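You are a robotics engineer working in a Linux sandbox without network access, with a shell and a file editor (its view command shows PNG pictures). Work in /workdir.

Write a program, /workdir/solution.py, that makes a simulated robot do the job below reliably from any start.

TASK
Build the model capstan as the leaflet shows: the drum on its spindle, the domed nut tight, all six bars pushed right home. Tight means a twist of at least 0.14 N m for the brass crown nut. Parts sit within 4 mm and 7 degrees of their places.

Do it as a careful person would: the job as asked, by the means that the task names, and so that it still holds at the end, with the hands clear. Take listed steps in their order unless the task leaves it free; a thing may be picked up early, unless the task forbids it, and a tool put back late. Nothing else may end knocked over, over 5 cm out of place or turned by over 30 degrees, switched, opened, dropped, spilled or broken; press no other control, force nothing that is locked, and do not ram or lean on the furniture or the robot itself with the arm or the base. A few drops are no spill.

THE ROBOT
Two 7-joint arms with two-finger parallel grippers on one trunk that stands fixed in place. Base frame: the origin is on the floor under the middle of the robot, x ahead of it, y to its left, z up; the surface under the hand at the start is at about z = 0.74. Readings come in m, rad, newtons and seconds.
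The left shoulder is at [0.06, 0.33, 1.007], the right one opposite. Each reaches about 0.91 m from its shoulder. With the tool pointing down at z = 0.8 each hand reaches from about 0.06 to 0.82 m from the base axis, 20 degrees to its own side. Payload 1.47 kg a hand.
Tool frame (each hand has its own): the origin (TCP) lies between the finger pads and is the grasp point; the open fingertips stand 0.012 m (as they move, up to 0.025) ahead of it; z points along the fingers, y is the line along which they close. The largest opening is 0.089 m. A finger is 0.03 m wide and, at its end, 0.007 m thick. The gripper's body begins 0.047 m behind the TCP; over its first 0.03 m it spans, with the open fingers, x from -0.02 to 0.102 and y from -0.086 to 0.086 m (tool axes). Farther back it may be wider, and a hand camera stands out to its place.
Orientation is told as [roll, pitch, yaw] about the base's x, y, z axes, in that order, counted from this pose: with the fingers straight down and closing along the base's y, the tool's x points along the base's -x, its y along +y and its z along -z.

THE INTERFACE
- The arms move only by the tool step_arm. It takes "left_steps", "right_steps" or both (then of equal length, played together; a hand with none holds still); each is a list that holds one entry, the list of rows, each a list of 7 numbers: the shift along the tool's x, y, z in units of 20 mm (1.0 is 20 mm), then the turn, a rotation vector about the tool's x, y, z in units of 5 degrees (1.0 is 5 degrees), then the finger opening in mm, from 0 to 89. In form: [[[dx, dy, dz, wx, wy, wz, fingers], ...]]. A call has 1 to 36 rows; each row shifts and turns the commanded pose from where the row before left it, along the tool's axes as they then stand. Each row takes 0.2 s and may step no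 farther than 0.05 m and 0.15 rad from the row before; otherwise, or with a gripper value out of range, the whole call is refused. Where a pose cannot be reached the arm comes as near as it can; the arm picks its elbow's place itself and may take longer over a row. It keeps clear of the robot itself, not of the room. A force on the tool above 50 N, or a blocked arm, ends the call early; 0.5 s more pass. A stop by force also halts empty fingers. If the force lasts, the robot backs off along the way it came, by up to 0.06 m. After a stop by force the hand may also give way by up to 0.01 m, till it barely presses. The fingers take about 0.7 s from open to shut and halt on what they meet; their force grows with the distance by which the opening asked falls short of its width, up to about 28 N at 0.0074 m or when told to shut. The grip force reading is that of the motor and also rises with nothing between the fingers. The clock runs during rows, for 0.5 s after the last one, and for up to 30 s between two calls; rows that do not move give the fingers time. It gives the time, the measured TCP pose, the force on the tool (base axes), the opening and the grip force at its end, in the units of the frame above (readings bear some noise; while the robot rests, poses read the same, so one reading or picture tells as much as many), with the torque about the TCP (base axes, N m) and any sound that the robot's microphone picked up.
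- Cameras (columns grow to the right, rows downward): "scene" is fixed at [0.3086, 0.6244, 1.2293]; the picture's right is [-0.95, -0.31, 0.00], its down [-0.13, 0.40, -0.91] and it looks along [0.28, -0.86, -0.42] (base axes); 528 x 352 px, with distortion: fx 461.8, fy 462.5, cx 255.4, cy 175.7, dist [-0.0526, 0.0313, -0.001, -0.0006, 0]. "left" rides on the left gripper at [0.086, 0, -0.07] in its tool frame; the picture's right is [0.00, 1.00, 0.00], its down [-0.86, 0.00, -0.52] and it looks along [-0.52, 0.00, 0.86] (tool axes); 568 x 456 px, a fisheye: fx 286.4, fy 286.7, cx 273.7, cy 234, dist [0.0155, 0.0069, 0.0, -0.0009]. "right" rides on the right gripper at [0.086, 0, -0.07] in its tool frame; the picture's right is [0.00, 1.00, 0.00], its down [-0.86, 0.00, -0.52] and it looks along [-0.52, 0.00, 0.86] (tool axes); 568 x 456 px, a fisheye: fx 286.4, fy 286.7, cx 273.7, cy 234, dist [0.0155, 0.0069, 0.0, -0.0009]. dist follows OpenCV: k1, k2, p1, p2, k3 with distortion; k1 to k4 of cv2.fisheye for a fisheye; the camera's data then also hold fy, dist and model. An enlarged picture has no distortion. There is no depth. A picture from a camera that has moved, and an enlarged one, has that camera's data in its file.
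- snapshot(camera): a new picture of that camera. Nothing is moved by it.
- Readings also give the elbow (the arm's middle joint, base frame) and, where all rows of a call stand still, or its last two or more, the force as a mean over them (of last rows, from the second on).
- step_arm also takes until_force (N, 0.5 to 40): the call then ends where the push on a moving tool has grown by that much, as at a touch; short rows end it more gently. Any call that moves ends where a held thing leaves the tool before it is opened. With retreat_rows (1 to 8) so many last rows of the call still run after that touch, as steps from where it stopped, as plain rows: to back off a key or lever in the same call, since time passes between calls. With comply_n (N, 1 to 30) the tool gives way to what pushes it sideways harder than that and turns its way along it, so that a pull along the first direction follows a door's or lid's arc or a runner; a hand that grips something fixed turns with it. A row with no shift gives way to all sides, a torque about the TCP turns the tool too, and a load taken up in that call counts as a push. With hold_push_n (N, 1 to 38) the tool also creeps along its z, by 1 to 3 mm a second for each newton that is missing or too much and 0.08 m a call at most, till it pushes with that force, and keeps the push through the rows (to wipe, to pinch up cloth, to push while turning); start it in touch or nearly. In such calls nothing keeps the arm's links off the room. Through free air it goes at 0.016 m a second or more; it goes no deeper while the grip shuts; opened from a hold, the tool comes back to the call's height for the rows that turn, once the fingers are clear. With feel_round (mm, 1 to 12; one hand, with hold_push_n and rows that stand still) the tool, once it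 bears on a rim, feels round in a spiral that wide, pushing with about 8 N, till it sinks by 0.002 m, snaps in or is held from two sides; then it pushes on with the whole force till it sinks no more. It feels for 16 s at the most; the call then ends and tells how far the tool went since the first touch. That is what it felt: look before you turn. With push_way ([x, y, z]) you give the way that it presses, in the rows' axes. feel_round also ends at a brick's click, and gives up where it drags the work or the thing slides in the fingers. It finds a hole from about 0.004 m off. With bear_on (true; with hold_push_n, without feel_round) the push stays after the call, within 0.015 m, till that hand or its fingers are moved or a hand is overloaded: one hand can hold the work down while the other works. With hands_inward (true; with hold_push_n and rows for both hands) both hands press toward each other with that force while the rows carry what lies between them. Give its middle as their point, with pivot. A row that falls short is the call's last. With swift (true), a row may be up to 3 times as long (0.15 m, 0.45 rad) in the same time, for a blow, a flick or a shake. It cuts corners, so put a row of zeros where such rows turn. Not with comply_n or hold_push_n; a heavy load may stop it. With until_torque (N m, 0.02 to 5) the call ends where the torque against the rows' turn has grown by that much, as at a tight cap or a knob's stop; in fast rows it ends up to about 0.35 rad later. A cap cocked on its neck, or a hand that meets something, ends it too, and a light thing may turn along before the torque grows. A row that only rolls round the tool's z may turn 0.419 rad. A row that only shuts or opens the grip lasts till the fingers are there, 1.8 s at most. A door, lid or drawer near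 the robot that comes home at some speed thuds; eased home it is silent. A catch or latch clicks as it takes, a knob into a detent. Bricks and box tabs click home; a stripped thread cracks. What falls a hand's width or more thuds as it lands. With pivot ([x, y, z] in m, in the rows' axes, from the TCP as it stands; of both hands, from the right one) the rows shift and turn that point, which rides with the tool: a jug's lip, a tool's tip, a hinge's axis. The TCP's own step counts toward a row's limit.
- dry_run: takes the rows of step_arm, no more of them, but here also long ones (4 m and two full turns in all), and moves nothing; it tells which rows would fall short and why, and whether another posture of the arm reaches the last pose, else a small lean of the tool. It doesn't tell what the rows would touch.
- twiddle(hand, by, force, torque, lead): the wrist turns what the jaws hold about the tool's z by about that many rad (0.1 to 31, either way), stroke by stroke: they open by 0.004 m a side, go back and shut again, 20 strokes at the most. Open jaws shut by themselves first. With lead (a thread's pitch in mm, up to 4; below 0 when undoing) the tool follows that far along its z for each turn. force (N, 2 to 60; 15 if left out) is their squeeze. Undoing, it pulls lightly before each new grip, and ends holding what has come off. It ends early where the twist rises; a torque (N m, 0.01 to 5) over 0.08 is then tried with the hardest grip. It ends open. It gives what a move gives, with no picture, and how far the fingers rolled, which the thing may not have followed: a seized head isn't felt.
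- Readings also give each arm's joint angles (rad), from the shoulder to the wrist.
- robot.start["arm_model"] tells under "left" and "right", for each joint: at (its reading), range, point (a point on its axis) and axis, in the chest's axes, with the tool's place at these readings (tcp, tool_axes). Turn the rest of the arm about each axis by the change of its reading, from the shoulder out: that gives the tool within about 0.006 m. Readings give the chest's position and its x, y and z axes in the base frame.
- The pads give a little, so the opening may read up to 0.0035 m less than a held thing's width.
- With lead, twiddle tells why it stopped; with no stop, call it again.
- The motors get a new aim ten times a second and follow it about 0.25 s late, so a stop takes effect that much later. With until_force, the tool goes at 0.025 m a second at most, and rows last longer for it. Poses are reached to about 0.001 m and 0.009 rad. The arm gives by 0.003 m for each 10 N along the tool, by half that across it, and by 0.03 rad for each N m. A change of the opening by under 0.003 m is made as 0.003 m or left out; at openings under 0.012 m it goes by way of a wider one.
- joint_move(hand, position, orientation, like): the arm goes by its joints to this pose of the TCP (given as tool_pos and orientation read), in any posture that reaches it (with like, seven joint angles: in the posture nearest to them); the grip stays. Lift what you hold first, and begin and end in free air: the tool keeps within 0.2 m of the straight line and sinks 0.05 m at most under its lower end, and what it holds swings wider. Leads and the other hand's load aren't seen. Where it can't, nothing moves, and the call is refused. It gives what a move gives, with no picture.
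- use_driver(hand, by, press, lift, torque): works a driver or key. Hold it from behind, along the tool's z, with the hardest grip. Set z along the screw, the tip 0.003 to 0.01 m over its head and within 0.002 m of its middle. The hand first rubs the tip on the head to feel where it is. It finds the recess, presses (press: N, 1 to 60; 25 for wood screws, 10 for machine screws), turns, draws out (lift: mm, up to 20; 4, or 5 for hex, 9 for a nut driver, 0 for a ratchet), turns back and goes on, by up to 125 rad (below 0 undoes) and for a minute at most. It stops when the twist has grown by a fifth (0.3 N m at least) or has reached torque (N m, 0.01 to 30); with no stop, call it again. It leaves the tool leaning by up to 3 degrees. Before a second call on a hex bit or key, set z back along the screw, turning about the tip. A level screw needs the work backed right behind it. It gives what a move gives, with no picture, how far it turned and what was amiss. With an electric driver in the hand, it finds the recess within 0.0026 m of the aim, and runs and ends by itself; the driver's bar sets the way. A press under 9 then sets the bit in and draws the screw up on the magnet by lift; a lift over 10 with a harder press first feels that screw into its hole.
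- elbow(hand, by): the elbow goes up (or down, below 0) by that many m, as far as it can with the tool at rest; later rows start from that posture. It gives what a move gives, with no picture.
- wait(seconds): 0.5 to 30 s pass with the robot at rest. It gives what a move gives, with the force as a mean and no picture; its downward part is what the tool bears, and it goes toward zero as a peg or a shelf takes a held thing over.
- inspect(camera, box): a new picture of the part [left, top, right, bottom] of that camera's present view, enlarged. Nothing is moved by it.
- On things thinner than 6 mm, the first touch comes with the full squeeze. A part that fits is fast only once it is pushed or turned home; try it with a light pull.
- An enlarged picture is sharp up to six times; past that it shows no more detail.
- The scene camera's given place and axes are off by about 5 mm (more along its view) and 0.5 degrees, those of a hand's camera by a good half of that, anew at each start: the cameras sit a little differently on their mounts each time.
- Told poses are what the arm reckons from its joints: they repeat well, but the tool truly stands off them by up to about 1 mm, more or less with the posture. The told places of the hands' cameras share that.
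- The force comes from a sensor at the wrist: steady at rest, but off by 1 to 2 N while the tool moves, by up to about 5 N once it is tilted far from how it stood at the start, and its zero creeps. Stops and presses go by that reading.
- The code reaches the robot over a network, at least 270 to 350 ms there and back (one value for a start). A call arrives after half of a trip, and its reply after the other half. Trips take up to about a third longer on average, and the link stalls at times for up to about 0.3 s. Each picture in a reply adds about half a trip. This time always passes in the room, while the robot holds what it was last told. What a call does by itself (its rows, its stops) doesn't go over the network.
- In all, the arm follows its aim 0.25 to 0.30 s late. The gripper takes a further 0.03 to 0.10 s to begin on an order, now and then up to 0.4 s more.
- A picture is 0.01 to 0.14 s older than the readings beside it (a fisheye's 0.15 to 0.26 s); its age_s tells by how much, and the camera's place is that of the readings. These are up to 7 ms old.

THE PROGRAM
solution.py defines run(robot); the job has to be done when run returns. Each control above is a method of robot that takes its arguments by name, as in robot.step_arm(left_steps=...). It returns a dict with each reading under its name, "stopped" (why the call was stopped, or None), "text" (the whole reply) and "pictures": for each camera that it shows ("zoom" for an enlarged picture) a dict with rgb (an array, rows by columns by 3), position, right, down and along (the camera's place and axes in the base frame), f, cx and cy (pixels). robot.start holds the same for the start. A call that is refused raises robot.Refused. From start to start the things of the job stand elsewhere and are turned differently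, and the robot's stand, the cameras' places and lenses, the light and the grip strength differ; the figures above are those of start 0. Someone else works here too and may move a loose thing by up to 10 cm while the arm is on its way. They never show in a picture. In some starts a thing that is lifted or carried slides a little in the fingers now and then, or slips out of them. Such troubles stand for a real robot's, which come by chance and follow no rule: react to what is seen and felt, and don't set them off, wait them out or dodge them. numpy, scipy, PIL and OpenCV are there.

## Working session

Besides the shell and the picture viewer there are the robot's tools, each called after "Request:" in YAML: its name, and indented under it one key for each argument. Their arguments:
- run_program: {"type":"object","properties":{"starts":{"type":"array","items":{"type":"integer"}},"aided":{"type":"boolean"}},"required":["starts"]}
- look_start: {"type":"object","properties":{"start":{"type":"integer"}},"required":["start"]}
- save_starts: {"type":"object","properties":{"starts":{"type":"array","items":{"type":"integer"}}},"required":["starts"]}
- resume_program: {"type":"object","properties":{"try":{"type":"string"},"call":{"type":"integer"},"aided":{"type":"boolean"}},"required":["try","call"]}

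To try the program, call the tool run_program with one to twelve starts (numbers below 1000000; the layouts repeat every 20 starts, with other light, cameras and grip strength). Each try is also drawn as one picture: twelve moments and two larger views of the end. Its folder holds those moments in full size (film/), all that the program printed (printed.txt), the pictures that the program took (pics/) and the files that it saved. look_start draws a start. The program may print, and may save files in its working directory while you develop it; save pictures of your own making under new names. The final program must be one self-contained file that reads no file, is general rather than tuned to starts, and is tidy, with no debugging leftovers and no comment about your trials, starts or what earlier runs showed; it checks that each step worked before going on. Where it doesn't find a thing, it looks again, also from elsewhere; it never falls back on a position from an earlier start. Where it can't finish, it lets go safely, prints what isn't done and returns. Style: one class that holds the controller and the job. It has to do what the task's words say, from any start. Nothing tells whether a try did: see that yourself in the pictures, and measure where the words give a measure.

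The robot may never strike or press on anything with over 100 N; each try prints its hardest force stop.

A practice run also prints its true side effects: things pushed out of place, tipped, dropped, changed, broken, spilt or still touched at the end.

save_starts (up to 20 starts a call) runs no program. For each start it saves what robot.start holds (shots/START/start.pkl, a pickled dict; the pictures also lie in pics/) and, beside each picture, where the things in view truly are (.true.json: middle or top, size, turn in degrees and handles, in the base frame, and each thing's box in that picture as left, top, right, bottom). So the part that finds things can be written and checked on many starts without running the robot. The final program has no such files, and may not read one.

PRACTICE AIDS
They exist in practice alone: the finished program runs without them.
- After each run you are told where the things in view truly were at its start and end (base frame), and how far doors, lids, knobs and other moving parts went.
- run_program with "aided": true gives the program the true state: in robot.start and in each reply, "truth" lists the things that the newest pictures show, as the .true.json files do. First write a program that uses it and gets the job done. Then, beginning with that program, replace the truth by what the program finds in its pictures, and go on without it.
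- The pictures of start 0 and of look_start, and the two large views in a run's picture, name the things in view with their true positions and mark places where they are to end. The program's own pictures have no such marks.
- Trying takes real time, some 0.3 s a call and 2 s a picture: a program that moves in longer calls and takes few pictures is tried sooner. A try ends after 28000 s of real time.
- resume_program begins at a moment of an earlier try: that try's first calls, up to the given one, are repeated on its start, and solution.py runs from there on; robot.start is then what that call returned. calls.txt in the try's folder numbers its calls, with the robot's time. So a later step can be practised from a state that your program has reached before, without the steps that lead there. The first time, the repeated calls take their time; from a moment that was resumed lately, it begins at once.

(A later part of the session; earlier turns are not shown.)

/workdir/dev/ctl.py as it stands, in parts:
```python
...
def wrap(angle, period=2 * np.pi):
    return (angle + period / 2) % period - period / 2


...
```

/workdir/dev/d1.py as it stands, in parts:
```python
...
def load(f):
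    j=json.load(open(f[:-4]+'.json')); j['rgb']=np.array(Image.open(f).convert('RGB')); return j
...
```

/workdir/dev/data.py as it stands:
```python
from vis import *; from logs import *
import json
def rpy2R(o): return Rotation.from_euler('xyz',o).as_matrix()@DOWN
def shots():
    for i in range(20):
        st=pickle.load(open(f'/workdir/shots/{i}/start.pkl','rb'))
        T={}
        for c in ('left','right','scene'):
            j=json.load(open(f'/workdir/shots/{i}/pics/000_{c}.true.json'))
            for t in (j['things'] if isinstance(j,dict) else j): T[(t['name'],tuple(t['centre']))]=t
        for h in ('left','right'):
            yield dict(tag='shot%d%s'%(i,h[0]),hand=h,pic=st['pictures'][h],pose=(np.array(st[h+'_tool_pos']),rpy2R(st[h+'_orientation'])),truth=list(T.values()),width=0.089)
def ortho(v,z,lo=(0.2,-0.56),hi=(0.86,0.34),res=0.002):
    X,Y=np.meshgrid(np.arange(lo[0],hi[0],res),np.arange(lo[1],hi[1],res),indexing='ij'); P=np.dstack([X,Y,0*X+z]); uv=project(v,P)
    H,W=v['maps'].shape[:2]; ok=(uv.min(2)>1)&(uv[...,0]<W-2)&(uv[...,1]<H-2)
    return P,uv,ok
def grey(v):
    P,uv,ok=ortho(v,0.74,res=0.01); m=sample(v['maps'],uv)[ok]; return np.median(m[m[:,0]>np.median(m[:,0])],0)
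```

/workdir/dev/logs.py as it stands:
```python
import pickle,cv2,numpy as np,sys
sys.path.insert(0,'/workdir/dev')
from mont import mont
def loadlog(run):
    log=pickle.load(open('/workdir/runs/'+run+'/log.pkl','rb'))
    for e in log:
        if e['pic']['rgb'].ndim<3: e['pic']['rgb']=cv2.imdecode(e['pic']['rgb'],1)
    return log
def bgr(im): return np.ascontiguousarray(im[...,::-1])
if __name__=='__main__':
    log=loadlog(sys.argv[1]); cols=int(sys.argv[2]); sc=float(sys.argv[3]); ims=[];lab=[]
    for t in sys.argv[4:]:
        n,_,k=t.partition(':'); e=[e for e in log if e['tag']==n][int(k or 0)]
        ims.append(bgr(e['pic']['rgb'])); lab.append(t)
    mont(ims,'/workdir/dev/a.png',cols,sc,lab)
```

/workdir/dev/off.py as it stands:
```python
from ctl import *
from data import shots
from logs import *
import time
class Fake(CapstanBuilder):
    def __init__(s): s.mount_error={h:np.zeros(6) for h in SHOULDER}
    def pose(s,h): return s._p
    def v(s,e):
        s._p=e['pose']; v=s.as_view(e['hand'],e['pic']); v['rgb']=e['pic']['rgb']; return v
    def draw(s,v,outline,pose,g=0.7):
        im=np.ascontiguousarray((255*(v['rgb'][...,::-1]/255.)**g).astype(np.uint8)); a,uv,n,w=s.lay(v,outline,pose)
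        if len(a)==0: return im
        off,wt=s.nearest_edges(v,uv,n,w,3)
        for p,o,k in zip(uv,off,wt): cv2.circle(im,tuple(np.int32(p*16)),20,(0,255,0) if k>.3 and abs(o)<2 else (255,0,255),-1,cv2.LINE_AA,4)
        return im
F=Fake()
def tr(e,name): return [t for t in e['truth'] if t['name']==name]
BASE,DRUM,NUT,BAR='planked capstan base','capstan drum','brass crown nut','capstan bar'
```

Request:
run_program:
  starts: [1000,1001,1002,1003,1004,1005,1006,1007,1008,1009]

```text
start 1000: the program ran to its end; ended at 845 s after 327 calls; force stops 0; side effects: none; picture: runs/071_start1000/film.png
truly, at the start (base frame, m): planked capstan base middle [0.51, -0.052, 0.798], turned -93.0 degrees; capstan drum middle [0.552, 0.104, 0.778], turned -97.0 degrees; capstan bar middle [0.554, -0.316, 0.757], turned -77.0 degrees; capstan bar middle [0.595, -0.308, 0.757], turned -82.0 degrees; capstan bar middle [0.636, -0.3, 0.757], turned -78.0 degrees; capstan bar middle [0.677, -0.292, 0.757], turned -76.0 degrees; capstan bar middle [0.719, -0.284, 0.757], turned -81.0 degrees; capstan bar middle [0.76, -0.276, 0.757], turned -79.0 degrees; brass crown nut middle [0.504, -0.181, 0.748], turned 45.0 degrees; safety goggles middle [0.15, -0.7, 0.987], turned -180.0 degrees; orange funnel middle [0.508, 0.26, 0.761], turned -90.0 degrees; brass thumb nut middle [0.573, 0.26, 0.748], turned 90.0 degrees; bar rest middle [0.657, -0.296, 0.746], turned -79.0 degrees
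truly, at the end (base frame, m): planked capstan base middle [0.511, -0.053, 0.798], turned -92.0 degrees; capstan drum middle [0.511, -0.052, 0.807], turned -32.0 degrees; capstan bar middle [0.567, -0.087, 0.83], turned -31.0 degrees; capstan bar middle [0.57, -0.021, 0.83], turned 28.0 degrees; capstan bar middle [0.508, -0.118, 0.83], turned -93.0 degrees; capstan bar middle [0.512, 0.014, 0.83], turned 89.0 degrees; capstan bar middle [0.454, -0.018, 0.83], turned 149.0 degrees; capstan bar middle [0.452, -0.082, 0.83], turned -153.0 degrees; brass crown nut middle [0.511, -0.053, 0.854], turned 63.0 degrees; towing winch middle [0.441, 0.335, 0.753], turned -96.0 degrees; bar rest middle [0.657, -0.296, 0.746], turned -79.0 degrees; green tugboat deck middle [0.411, 0.562, 0.754], turned -90.0 degrees; ballast bar middle [0.503, 0.335, 0.748], turned -93.0 degrees; orange funnel middle [0.508, 0.26, 0.761], turned -90.0 degrees; ballast bar middle [0.553, 0.335, 0.748], turned -87.0 degrees; open tugboat hull middle [0.568, 0.562, 0.788], turned -90.0 degrees
drum on the spindle: the drum is not where it was seen
the capstan is built

start 1001: the program ran to its end; ended at 877 s after 341 calls; force stops 0; side effects: none; picture: runs/071_start1001/film.png
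truly, at the start (base frame, m): planked capstan base middle [0.679, -0.045, 0.798], turned -93.0 degrees; capstan drum middle [0.663, 0.158, 0.778], turned 46.0 degrees; capstan bar middle [0.493, -0.256, 0.757], turned -87.0 degrees; capstan bar middle [0.535, -0.255, 0.757], turned -92.0 degrees; capstan bar middle [0.577, -0.255, 0.757], turned -88.0 degrees; capstan bar middle [0.619, -0.254, 0.757], turned -86.0 degrees; capstan bar middle [0.661, -0.253, 0.757], turned -91.0 degrees; capstan bar middle [0.703, -0.253, 0.757], turned -89.0 degrees; brass crown nut middle [0.487, -0.093, 0.748], turned 43.0 degrees; bar rest middle [0.598, -0.254, 0.746], turned -89.0 degrees; safety goggles middle [0.2, -0.65, 0.987], turned -180.0 degrees; orange funnel middle [0.558, 0.31, 0.761], turned -90.0 degrees
truly, at the end (base frame, m): planked capstan base middle [0.68, -0.046, 0.798], turned -93.0 degrees; capstan drum middle [0.68, -0.046, 0.807], turned 87.0 degrees; capstan bar middle [0.683, 0.02, 0.83], turned 88.0 degrees; capstan bar middle [0.739, -0.015, 0.83], turned 28.0 degrees; capstan bar middle [0.736, -0.082, 0.83], turned -32.0 degrees; capstan bar middle [0.624, -0.01, 0.83], turned 147.0 degrees; capstan bar middle [0.62, -0.076, 0.83], turned -153.0 degrees; capstan bar middle [0.676, -0.112, 0.83], turned -93.0 degrees; brass crown nut middle [0.68, -0.046, 0.854], turned 37.0 degrees; bar rest middle [0.598, -0.254, 0.746], turned -89.0 degrees; towing winch middle [0.491, 0.385, 0.753], turned -96.0 degrees; ballast bar middle [0.553, 0.385, 0.748], turned -93.0 degrees; orange funnel middle [0.558, 0.31, 0.761], turned -90.0 degrees; green tugboat deck middle [0.461, 0.612, 0.754], turned -90.0 degrees; ballast bar middle [0.603, 0.385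, 0.748], turned -87.0 degrees; brass thumb nut middle [0.623, 0.31, 0.748], turned 90.0 degrees
the capstan is built

start 1002: the program ran to its end; ended at 1094 s after 442 calls; force stops 0; side effects: none; picture: runs/071_start1002/film.png
truly, at the start (base frame, m): planked capstan base middle [0.64, -0.025, 0.798], turned -141.0 degrees; capstan drum middle [0.672, 0.155, 0.778], turned -60.0 degrees; capstan bar middle [0.52, -0.299, 0.757], turned -73.0 degrees; capstan bar middle [0.561, -0.288, 0.757], turned -78.0 degrees; capstan bar middle [0.601, -0.276, 0.757], turned -74.0 degrees; capstan bar middle [0.642, -0.265, 0.757], turned -72.0 degrees; capstan bar middle [0.682, -0.254, 0.757], turned -77.0 degrees; capstan bar middle [0.723, -0.243, 0.757], turned -75.0 degrees; brass crown nut middle [0.473, 0.059, 0.748], turned 148.0 degrees; safety goggles middle [0.2, -0.65, 0.987], turned -180.0 degrees; bar rest middle [0.622, -0.271, 0.746], turned -75.0 degrees
truly, at the end (base frame, m): planked capstan base middle [0.64, -0.025, 0.798], turned -141.0 degrees; capstan drum middle [0.641, -0.024, 0.807], turned 100.0 degrees; capstan bar middle [0.704, -0.046, 0.83], turned -18.0 degrees; capstan bar middle [0.578, -0.001, 0.83], turned 159.0 degrees; capstan bar middle [0.651, -0.09, 0.83], turned -82.0 degrees; capstan bar middle [0.691, 0.02, 0.83], turned 42.0 degrees; capstan bar middle [0.629, 0.041, 0.83], turned 100.0 degrees; capstan bar middle [0.59, -0.067, 0.83], turned -140.0 degrees; brass crown nut middle [0.64, -0.025, 0.854], turned 130.0 degrees; bar rest middle [0.622, -0.271, 0.746], turned -75.0 degrees; towing winch middle [0.491, 0.385, 0.753], turned -96.0 degrees; orange funnel middle [0.558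, 0.31, 0.761], turned -90.0 degrees; green tugboat deck middle [0.461, 0.612, 0.754], turned -90.0 degrees; ballast bar middle [0.603, 0.385, 0.748], turned -87.0 degrees; brass thumb nut middle [0.623, 0.31, 0.748], turned 90.0 degrees; blue rudder servo middle [0.658, 0.385, 0.754], turned -80.0 degrees
drum on the spindle: stopped in row 8 (left hand): the held thing left the tool; the commanded pose is now the measured one
letting go: the part slipped out of the fingers
six bars home: no free socket faces the hand
the capstan is built

start 1003: the program ran to its end; ended at 874 s after 341 calls; force stops 0; side effects: none; picture: runs/071_start1003/film.png
truly, at the start (base frame, m): planked capstan base middle [0.547, -0.031, 0.798], turned -23.0 degrees; capstan drum middle [0.468, 0.185, 0.778], turned 47.0 degrees; capstan bar middle [0.402, -0.211, 0.757], turned -108.0 degrees; capstan bar middle [0.442, -0.225, 0.757], turned -113.0 degrees; capstan bar middle [0.481, -0.24, 0.757], turned -109.0 degrees; capstan bar middle [0.521, -0.254, 0.757], turned -107.0 degrees; capstan bar middle [0.56, -0.269, 0.757], turned -112.0 degrees; capstan bar middle [0.599, -0.283, 0.757], turned -110.0 degrees; brass crown nut middle [0.385, -0.082, 0.748], turned 138.0 degrees; orange funnel middle [0.508, 0.31, 0.761], turned -90.0 degrees; bar rest middle [0.501, -0.247, 0.746], turned -110.0 degrees; safety goggles middle [0.15, -0.65, 0.987], turned 180.0 degrees; brass thumb nut middle [0.573, 0.31, 0.748], turned 90.0 degrees; brass thumb nut middle [0.635, 0.31, 0.748], turned 90.0 degrees; towing winch middle [0.441, 0.385, 0.753], turned -96.0 degrees; capstan leaflet middle [0.808, -0.051, 0.873], turned -93.0 degrees
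truly, at the end (base frame, m): planked capstan base middle [0.548, -0.03, 0.798], turned -23.0 degrees; capstan drum middle [0.548, -0.03, 0.807], turned 97.0 degrees; capstan bar middle [0.61, -0.054, 0.83], turned -21.0 degrees; capstan bar middle [0.6, 0.012, 0.83], turned 39.0 degrees; capstan bar middle [0.539, 0.036, 0.83], turned 98.0 degrees; capstan bar middle [0.556, -0.095, 0.83], turned -82.0 degrees; capstan bar middle [0.486, -0.004, 0.83], turned 158.0 degrees; capstan bar middle [0.495, -0.07, 0.83], turned -142.0 degrees; brass crown nut middle [0.548, -0.03, 0.854], turned 111.0 degrees; towing winch middle [0.441, 0.385, 0.753], turned -96.0 degrees; bar rest middle [0.501, -0.247, 0.746], turned -110.0 degrees; orange funnel middle [0.508, 0.31, 0.761], turned -90.0 degrees; green tugboat deck middle [0.411, 0.612, 0.754], turned -90.0 degrees; ballast bar middle [0.553, 0.385, 0.748], turned -87.0 degrees; brass thumb nut middle [0.573, 0.31, 0.748], turned 90.0 degrees; blue rudder servo middle [0.608, 0.385, 0.754], turned -80.0 degrees
the capstan is built

start 1004: the program ran to its end; ended at 915 s after 356 calls; force stops 0; side effects: none; picture: runs/071_start1004/film.png
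truly, at the start (base frame, m): planked capstan base middle [0.645, -0.122, 0.798], turned 80.0 degrees; capstan drum middle [0.661, 0.088, 0.778], turned -113.0 degrees; capstan bar middle [0.453, -0.395, 0.757], turned -62.0 degrees; capstan bar middle [0.491, -0.377, 0.757], turned -67.0 degrees; capstan bar middle [0.529, -0.359, 0.757], turned -63.0 degrees; capstan bar middle [0.567, -0.341, 0.757], turned -61.0 degrees; capstan bar middle [0.604, -0.322, 0.757], turned -66.0 degrees; capstan bar middle [0.642, -0.304, 0.757], turned -64.0 degrees; brass crown nut middle [0.435, -0.154, 0.748], turned 35.0 degrees; safety goggles middle [0.2, -0.75, 0.987], turned -180.0 degrees; bar rest middle [0.548, -0.35, 0.746], turned -64.0 degrees; orange funnel middle [0.558, 0.21, 0.761], turned -90.0 degrees
truly, at the end (base frame, m): planked capstan base middle [0.644, -0.122, 0.798], turned 80.0 degrees; capstan drum middle [0.644, -0.122, 0.807], turned -41.0 degrees; capstan bar middle [0.581, -0.144, 0.83], turned -160.0 degrees; capstan bar middle [0.593, -0.079, 0.83], turned 140.0 degrees; capstan bar middle [0.694, -0.165, 0.83], turned -41.0 degrees; capstan bar middle [0.707, -0.1, 0.83], turned 19.0 degrees; capstan bar middle [0.655, -0.056, 0.83], turned 80.0 degrees; capstan bar middle [0.632, -0.187, 0.83], turned -101.0 degrees; brass crown nut middle [0.644, -0.122, 0.854], turned 28.0 degrees; bar rest middle [0.548, -0.35, 0.746], turned -64.0 degrees; green tugboat deck middle [0.461, 0.512, 0.754], turned -90.0 degrees; towing winch middle [0.491, 0.285, 0.753], turned -96.0 degrees; ballast bar middle [0.553, 0.285, 0.748], turned -93.0 degrees; open tugboat hull middle [0.618, 0.512, 0.788], turned -90.0 degrees; orange funnel middle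 [0.558, 0.21, 0.761], turned -90.0 degrees; ballast bar middle [0.603, 0.285, 0.748], turned -87.0 degrees
six bars home: the part slipped out of the fingers
the capstan is built

start 1005: the program ran to its end; ended at 888 s after 335 calls; force stops 0; side effects: none; picture: runs/071_start1005/film.png
truly, at the start (base frame, m): planked capstan base middle [0.456, 0.025, 0.798], turned 92.0 degrees; capstan drum middle [0.444, 0.178, 0.778], turned -67.0 degrees; capstan bar middle [0.388, -0.189, 0.757], turned -86.0 degrees; capstan bar middle [0.43, -0.188, 0.757], turned -91.0 degrees; capstan bar middle [0.472, -0.187, 0.757], turned -87.0 degrees; capstan bar middle [0.514, -0.186, 0.757], turned -85.0 degrees; capstan bar middle [0.556, -0.184, 0.757], turned -90.0 degrees; capstan bar middle [0.598, -0.183, 0.757], turned -88.0 degrees; brass crown nut middle [0.295, -0.192, 0.748], turned 12.0 degrees; bar rest middle [0.493, -0.186, 0.746], turned -88.0 degrees; safety goggles middle [0.1, -0.65, 0.987], turned -180.0 degrees; orange funnel middle [0.458, 0.31, 0.761], turned -90.0 degrees
truly, at the end (base frame, m): planked capstan base middle [0.456, 0.026, 0.798], turned 92.0 degrees; capstan drum middle [0.456, 0.026, 0.807], turned -29.0 degrees; capstan bar middle [0.512, 0.062, 0.83], turned 33.0 degrees; capstan bar middle [0.515, -0.004, 0.83], turned -27.0 degrees; capstan bar middle [0.457, -0.04, 0.83], turned -89.0 degrees; capstan bar middle [0.4, -0.009, 0.83], turned -148.0 degrees; capstan bar middle [0.453, 0.093, 0.83], turned 93.0 degrees; capstan bar middle [0.398, 0.058, 0.83], turned 151.0 degrees; brass crown nut middle [0.456, 0.026, 0.854], turned 22.0 degrees; towing winch middle [0.391, 0.385, 0.753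], turned -96.0 degrees; ballast bar middle [0.453, 0.385, 0.748], turned -93.0 degrees; orange funnel middle [0.458, 0.31, 0.761], turned -90.0 degrees; ballast bar middle [0.503, 0.385, 0.748], turned -87.0 degrees; bar rest middle [0.493, -0.186, 0.746], turned -88.0 degrees; blue rudder servo middle [0.558, 0.385, 0.754], turned -80.0 degrees; brass thumb nut middle [0.523, 0.31, 0.748], turned 90.0 degrees
drum on the spindle: the part is no longer where it was seen
the capstan is built

start 1006: the program ran to its end; ended at 910 s after 349 calls; force stops 0; side effects: none; picture: runs/071_start1006/film.png
truly, at the start (base frame, m): planked capstan base middle [0.631, -0.075, 0.798], turned -63.0 degrees; capstan drum middle [0.577, 0.109, 0.778], turned -55.0 degrees; capstan bar middle [0.442, -0.271, 0.757], turned -112.0 degrees; capstan bar middle [0.48, -0.288, 0.757], turned -117.0 degrees; capstan bar middle [0.518, -0.305, 0.757], turned -113.0 degrees; capstan bar middle [0.557, -0.323, 0.757], turned -111.0 degrees; capstan bar middle [0.595, -0.34, 0.757], turned -116.0 degrees; capstan bar middle [0.633, -0.357, 0.757], turned -114.0 degrees; brass crown nut middle [0.445, -0.098, 0.748], turned -147.0 degrees; orange funnel middle [0.558, 0.26, 0.761], turned -90.0 degrees; safety goggles middle [0.2, -0.7, 0.987], turned -180.0 degrees; bar rest middle [0.538, -0.314, 0.746], turned -114.0 degrees; brass thumb nut middle [0.623, 0.26, 0.748], turned 90.0 degrees; towing winch middle [0.491, 0.335, 0.753], turned -96.0 degrees; ballast bar middle [0.553, 0.335, 0.748], turned -93.0 degrees; brass thumb nut middle [0.685, 0.26, 0.748], turned 90.0 degrees
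truly, at the end (base frame, m): planked capstan base middle [0.631, -0.074, 0.798], turned -62.0 degrees; capstan drum middle [0.63, -0.075, 0.807], turned -2.0 degrees; capstan bar middle [0.665, -0.018, 0.83], turned 59.0 degrees; capstan bar middle [0.697, -0.076, 0.83], turned -1.0 degrees; capstan bar middle [0.663, -0.134, 0.83], turned -61.0 degrees; capstan bar middle [0.564, -0.071, 0.83], turned 176.0 degrees; capstan bar middle [0.6, -0.016, 0.83], turned 117.0 degrees; capstan bar middle [0.594, -0.131, 0.83], turned -123.0 degrees; brass crown nut middle [0.631, -0.074, 0.854], turned -155.0 degrees; bar rest middle [0.538, -0.314, 0.746], turned -114.0 degrees; towing winch middle [0.491, 0.335, 0.753], turned -96.0 degrees; green tugboat deck middle [0.461, 0.562, 0.754], turned -90.0 degrees; orange funnel middle [0.558, 0.26, 0.761], turned -90.0 degrees; ballast bar middle [0.603, 0.335, 0.748], turned -87.0 degrees; open tugboat hull middle [0.618, 0.562, 0.788], turned -90.0 degrees; blue rudder servo middle [0.658, 0.335, 0.754], turned -80.0 degrees
the capstan is built

start 1007: the program ran to its end; ended at 828 s after 319 calls; force stops 0; side effects: none; picture: runs/071_start1007/film.png
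truly, at the start (base frame, m): planked capstan base middle [0.58, -0.008, 0.798], turned -144.0 degrees; capstan drum middle [0.52, 0.163, 0.778], turned -89.0 degrees; capstan bar middle [0.467, -0.265, 0.757], turned -73.0 degrees; capstan bar middle [0.508, -0.254, 0.757], turned -78.0 degrees; capstan bar middle [0.548, -0.244, 0.757], turned -74.0 degrees; capstan bar middle [0.589, -0.233, 0.757], turned -72.0 degrees; capstan bar middle [0.629, -0.222, 0.757], turned -77.0 degrees; capstan bar middle [0.67, -0.211, 0.757], turned -75.0 degrees; brass crown nut middle [0.42, -0.035, 0.748], turned 82.0 degrees; bar rest middle [0.569, -0.238, 0.746], turned -75.0 degrees; orange funnel middle [0.508, 0.31, 0.761], turned -90.0 degrees; safety goggles middle [0.15, -0.65, 0.987], turned -180.0 degrees; brass thumb nut middle [0.573, 0.31, 0.748], turned 90.0 degrees
truly, at the end (base frame, m): planked capstan base middle [0.582, -0.007, 0.798], turned -144.0 degrees; capstan drum middle [0.582, -0.006, 0.807], turned -25.0 degrees; capstan bar middle [0.642, -0.033, 0.83], turned -23.0 degrees; capstan bar middle [0.521, 0.021, 0.83], turned 157.0 degrees; capstan bar middle [0.636, 0.033, 0.83], turned 36.0 degrees; capstan bar middle [0.575, 0.06, 0.83], turned 96.0 degrees; capstan bar middle [0.528, -0.045, 0.83], turned -144.0 degrees; capstan bar middle [0.588, -0.072, 0.83], turned -85.0 degrees; brass crown nut middle [0.582, -0.007, 0.854], turned 73.0 degrees; towing winch middle [0.441, 0.385, 0.753], turned -96.0 degrees; bar rest middle [0.569, -0.238, 0.746], turned -75.0 degrees; orange funnel middle [0.508, 0.31, 0.761], turned -90.0 degrees; green tugboat deck middle [0.411, 0.612, 0.754], turned -90.0 degrees; ballast bar middle [0.553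, 0.385, 0.748], turned -87.0 degrees; brass thumb nut middle [0.573, 0.31, 0.748], turned 90.0 degrees; blue rudder servo middle [0.608, 0.385, 0.754], turned -80.0 degrees
the capstan is built

start 1008: the program ran to its end; ended at 865 s after 336 calls; force stops 0; side effects: none; picture: runs/071_start1008/film.png
truly, at the start (base frame, m): planked capstan base middle [0.601, -0.019, 0.798], turned -78.0 degrees; capstan drum middle [0.618, 0.153, 0.778], turned -61.0 degrees; capstan bar middle [0.5, -0.245, 0.757], turned -83.0 degrees; capstan bar middle [0.542, -0.242, 0.757], turned -88.0 degrees; capstan bar middle [0.584, -0.238, 0.757], turned -84.0 degrees; capstan bar middle [0.626, -0.235, 0.757], turned -82.0 degrees; capstan bar middle [0.668, -0.232, 0.757], turned -87.0 degrees; capstan bar middle [0.71, -0.228, 0.757], turned -85.0 degrees; brass crown nut middle [0.423, -0.132, 0.748], turned -28.0 degrees; orange funnel middle [0.508, 0.31, 0.761], turned -90.0 degrees; brass thumb nut middle [0.573, 0.31, 0.748], turned 90.0 degrees; brass thumb nut middle [0.635, 0.31, 0.748], turned 90.0 degrees; towing winch middle [0.441, 0.385, 0.753], turned -96.0 degrees; bar rest middle [0.605, -0.237, 0.746], turned -85.0 degrees; ballast bar middle [0.503, 0.385, 0.748], turned -93.0 degrees; ballast bar middle [0.553, 0.385, 0.748], turned -87.0 degrees
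truly, at the end (base frame, m): planked capstan base middle [0.601, -0.019, 0.798], turned -78.0 degrees; capstan drum middle [0.601, -0.019, 0.807], turned -19.0 degrees; capstan bar middle [0.664, -0.041, 0.83], turned -19.0 degrees; capstan bar middle [0.588, 0.046, 0.83], turned 102.0 degrees; capstan bar middle [0.651, 0.025, 0.83], turned 42.0 degrees; capstan bar middle [0.538, 0.002, 0.83], turned 162.0 degrees; capstan bar middle [0.551, -0.063, 0.83], turned -139.0 degrees; capstan bar middle [0.614, -0.084, 0.83], turned -79.0 degrees; brass crown nut middle [0.601, -0.019, 0.854], turned -28.0 degrees; towing winch middle [0.441, 0.385, 0.753], turned -96.0 degrees; bar rest middle [0.605, -0.237, 0.746], turned -85.0 degrees; ballast bar middle [0.503, 0.385, 0.748], turned -93.0 degrees; orange funnel middle [0.508, 0.31, 0.761], turned -90.0 degrees; green tugboat deck middle [0.411, 0.612, 0.754], turned -90.0 degrees; ballast bar middle [0.553, 0.385, 0.748], turned -87.0 degrees; brass thumb nut middle [0.573, 0.31, 0.748], turned 90.0 degrees
drum on the spindle: the part is no longer where it was seen
the capstan is built

start 1009: the program ran to its end; ended at 900 s after 333 calls; force stops 0; side effects: none; picture: runs/071_start1009/film.png
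truly, at the start (base frame, m): planked capstan base middle [0.709, -0.016, 0.798], turned -12.0 degrees; capstan drum middle [0.723, 0.191, 0.778], turned -93.0 degrees; capstan bar middle [0.548, -0.258, 0.757], turned -81.0 degrees; capstan bar middle [0.589, -0.253, 0.757], turned -86.0 degrees; capstan bar middle [0.631, -0.248, 0.757], turned -82.0 degrees; capstan bar middle [0.673, -0.243, 0.757], turned -80.0 degrees; capstan bar middle [0.714, -0.238, 0.757], turned -85.0 degrees; capstan bar middle [0.756, -0.233, 0.757], turned -83.0 degrees; brass crown nut middle [0.564, -0.054, 0.748], turned 58.0 degrees; bar rest middle [0.652, -0.246, 0.746], turned -83.0 degrees; safety goggles middle [0.25, -0.65, 0.987], turned -180.0 degrees
truly, at the end (base frame, m): planked capstan base middle [0.69, -0.021, 0.798], turned -13.0 degrees; capstan drum middle [0.69, -0.02, 0.807], turned -73.0 degrees; capstan bar middle [0.711, -0.083, 0.83], turned -71.0 degrees; capstan bar middle [0.756, -0.033, 0.83], turned -10.0 degrees; capstan bar middle [0.625, -0.008, 0.83], turned 170.0 degrees; capstan bar middle [0.734, 0.03, 0.83], turned 50.0 degrees; capstan bar middle [0.669, 0.042, 0.83], turned 110.0 degrees; capstan bar middle [0.645, -0.069, 0.83], turned -133.0 degrees; brass crown nut middle [0.69, -0.021, 0.854], turned 168.0 degrees; bar rest middle [0.652, -0.246, 0.746], turned -83.0 degrees; towing winch middle [0.541, 0.385, 0.753], turned -96.0 degrees; green tugboat deck middle [0.511, 0.612, 0.754], turned -90.0 degrees; orange funnel middle [0.608, 0.31, 0.761], turned -90.0 degrees; ballast bar middle [0.653, 0.385, 0.748], turned -87.0 degrees; brass thumb nut middle [0.673, 0.31, 0.748], turned 90.0 degrees; blue rudder servo middle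 [0.708, 0.385, 0.754], turned -80.0 degrees
the capstan is built
```

```bash
cd /workdir; ls runs/071_start1002 runs/071_start1002/film; cat dev/fin.py | head -30
```

```text
runs/071_start1002:
calls.txt
film
film.png
pics
printed.txt
solution.py

runs/071_start1002/film:
00_0s.png
01_29s.png
02_67s.png
03_101s.png
04_127s.png
05_191s.png
06_289s.png
07_475s.png
08_595s.png
09_738s.png
10_1016s.png
11_1094s.png
from off import *
import glob,sys
for f in sorted(sum([glob.glob('/workdir/runs/%s_*/log.pkl'%r) for r in sys.argv[1:]],[])):
    e=pickle.load(open(f,'rb'))[-1]
    if not e['truth']: continue
    d=tr(e,DRUM)[0]; R=[]
    for b in tr(e,BAR):
        v=np.array(b['centre'])-d['centre']; a=wrap(bearing(v)-np.radians(d['yaw']),SIXTH)
        R.append((round(span(v)*1000-66,1),round(span(v)*a*1000,1),round(np.degrees(wrap(np.radians(b['yaw']-d['yaw']),SIXTH)))))
    R=np.array(R); print(f.split('/')[-2],'rad',R[:,0],'lat',R[:,1],'yaw',R[:,2].astype(int),'worst %.1f'%np.sqrt(R[:,0]**2+R[:,1]**2+2.3**2).max())
```

View /workdir/runs/071_start1002/film.png

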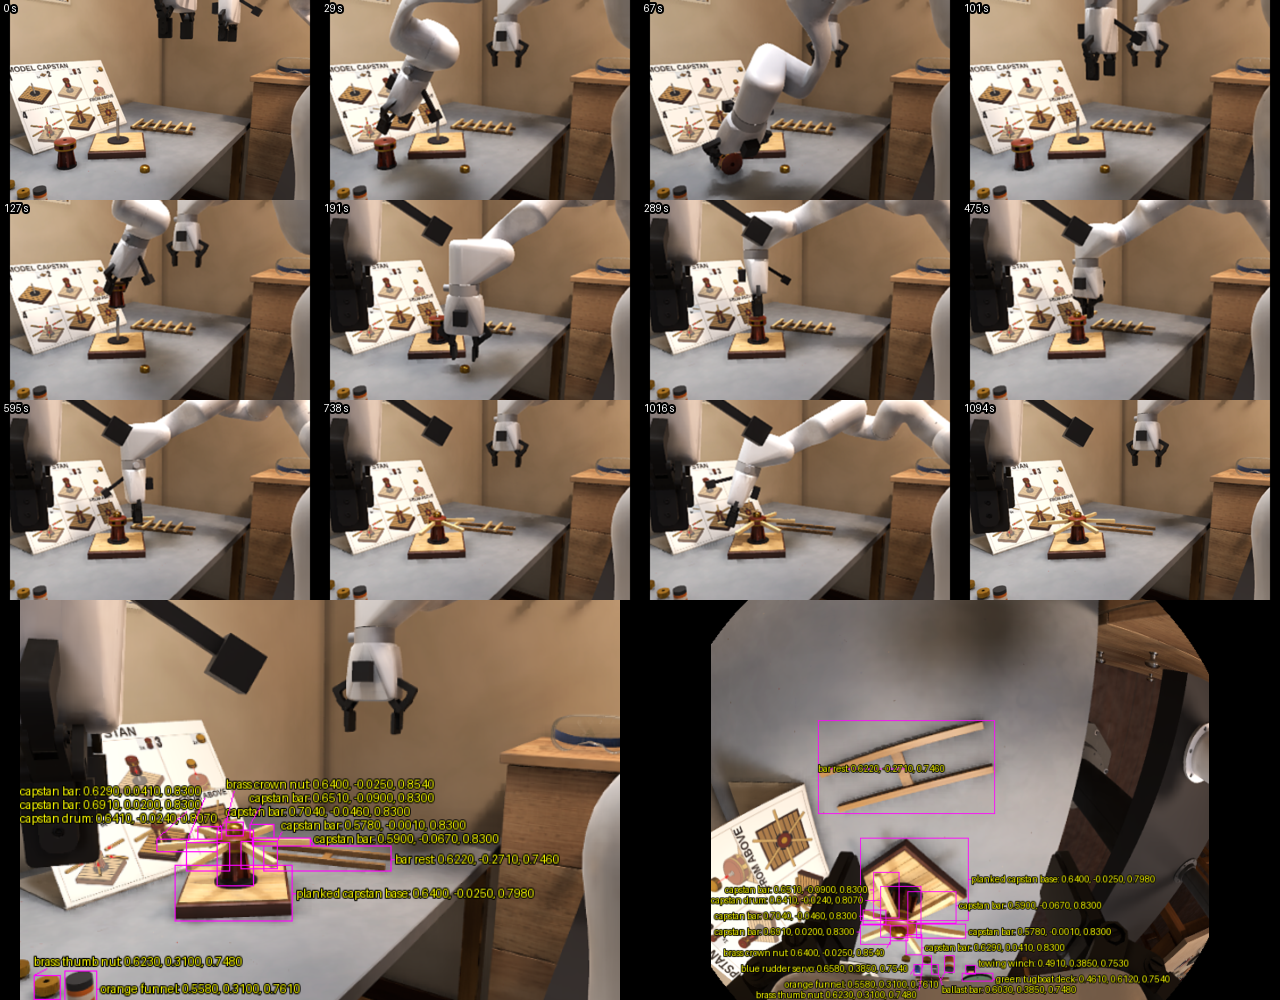

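```bash
cd /workdir/dev; cp ctl.py ctl_071.py; python - <<'E'
from off import *
import glob
for f in sorted(glob.glob('/workdir/runs/069_*/log.pkl')+glob.glob('/workdir/runs/070_*/log.pkl')):
    L=pickle.load(open(f,'rb')); a=[]
    for e in L:
        if e['truth'] and e['tag'].startswith('view_deck') and e['hand']=='right' and tr(e,NUT) and tr(e,BASE):
            a.append(round(np.degrees(wrap(np.radians(tr(e,NUT)[0]['yaw']-tr(e,BASE)[0]['yaw'])))))
    if a: print(f.split('/')[-2],min(a),max(a),len(a))
E
grep -h -i "torque" ../runs/070_start321/events.txt | cut -c1-260
```

```text
069_start320 158 158 16
069_start322 -140 -140 12
069_start323 147 147 14
069_start324 -51 -51 13
069_start326 -37 -37 14
069_start327 48 48 19
069_start328 53 53 12
069_start329 178 178 17
070_start321 131 131 11
070_start325 -86 -86 17
070_start329 164 164 11
 404.6 > mount_nut fingers rolled: 4.73 / strokes: 4 / stopped: the twist at the wrist rose to the torque asked for [0.6778, -0.0461, 0.8724] [0.0, -0.2, -0.1]
```

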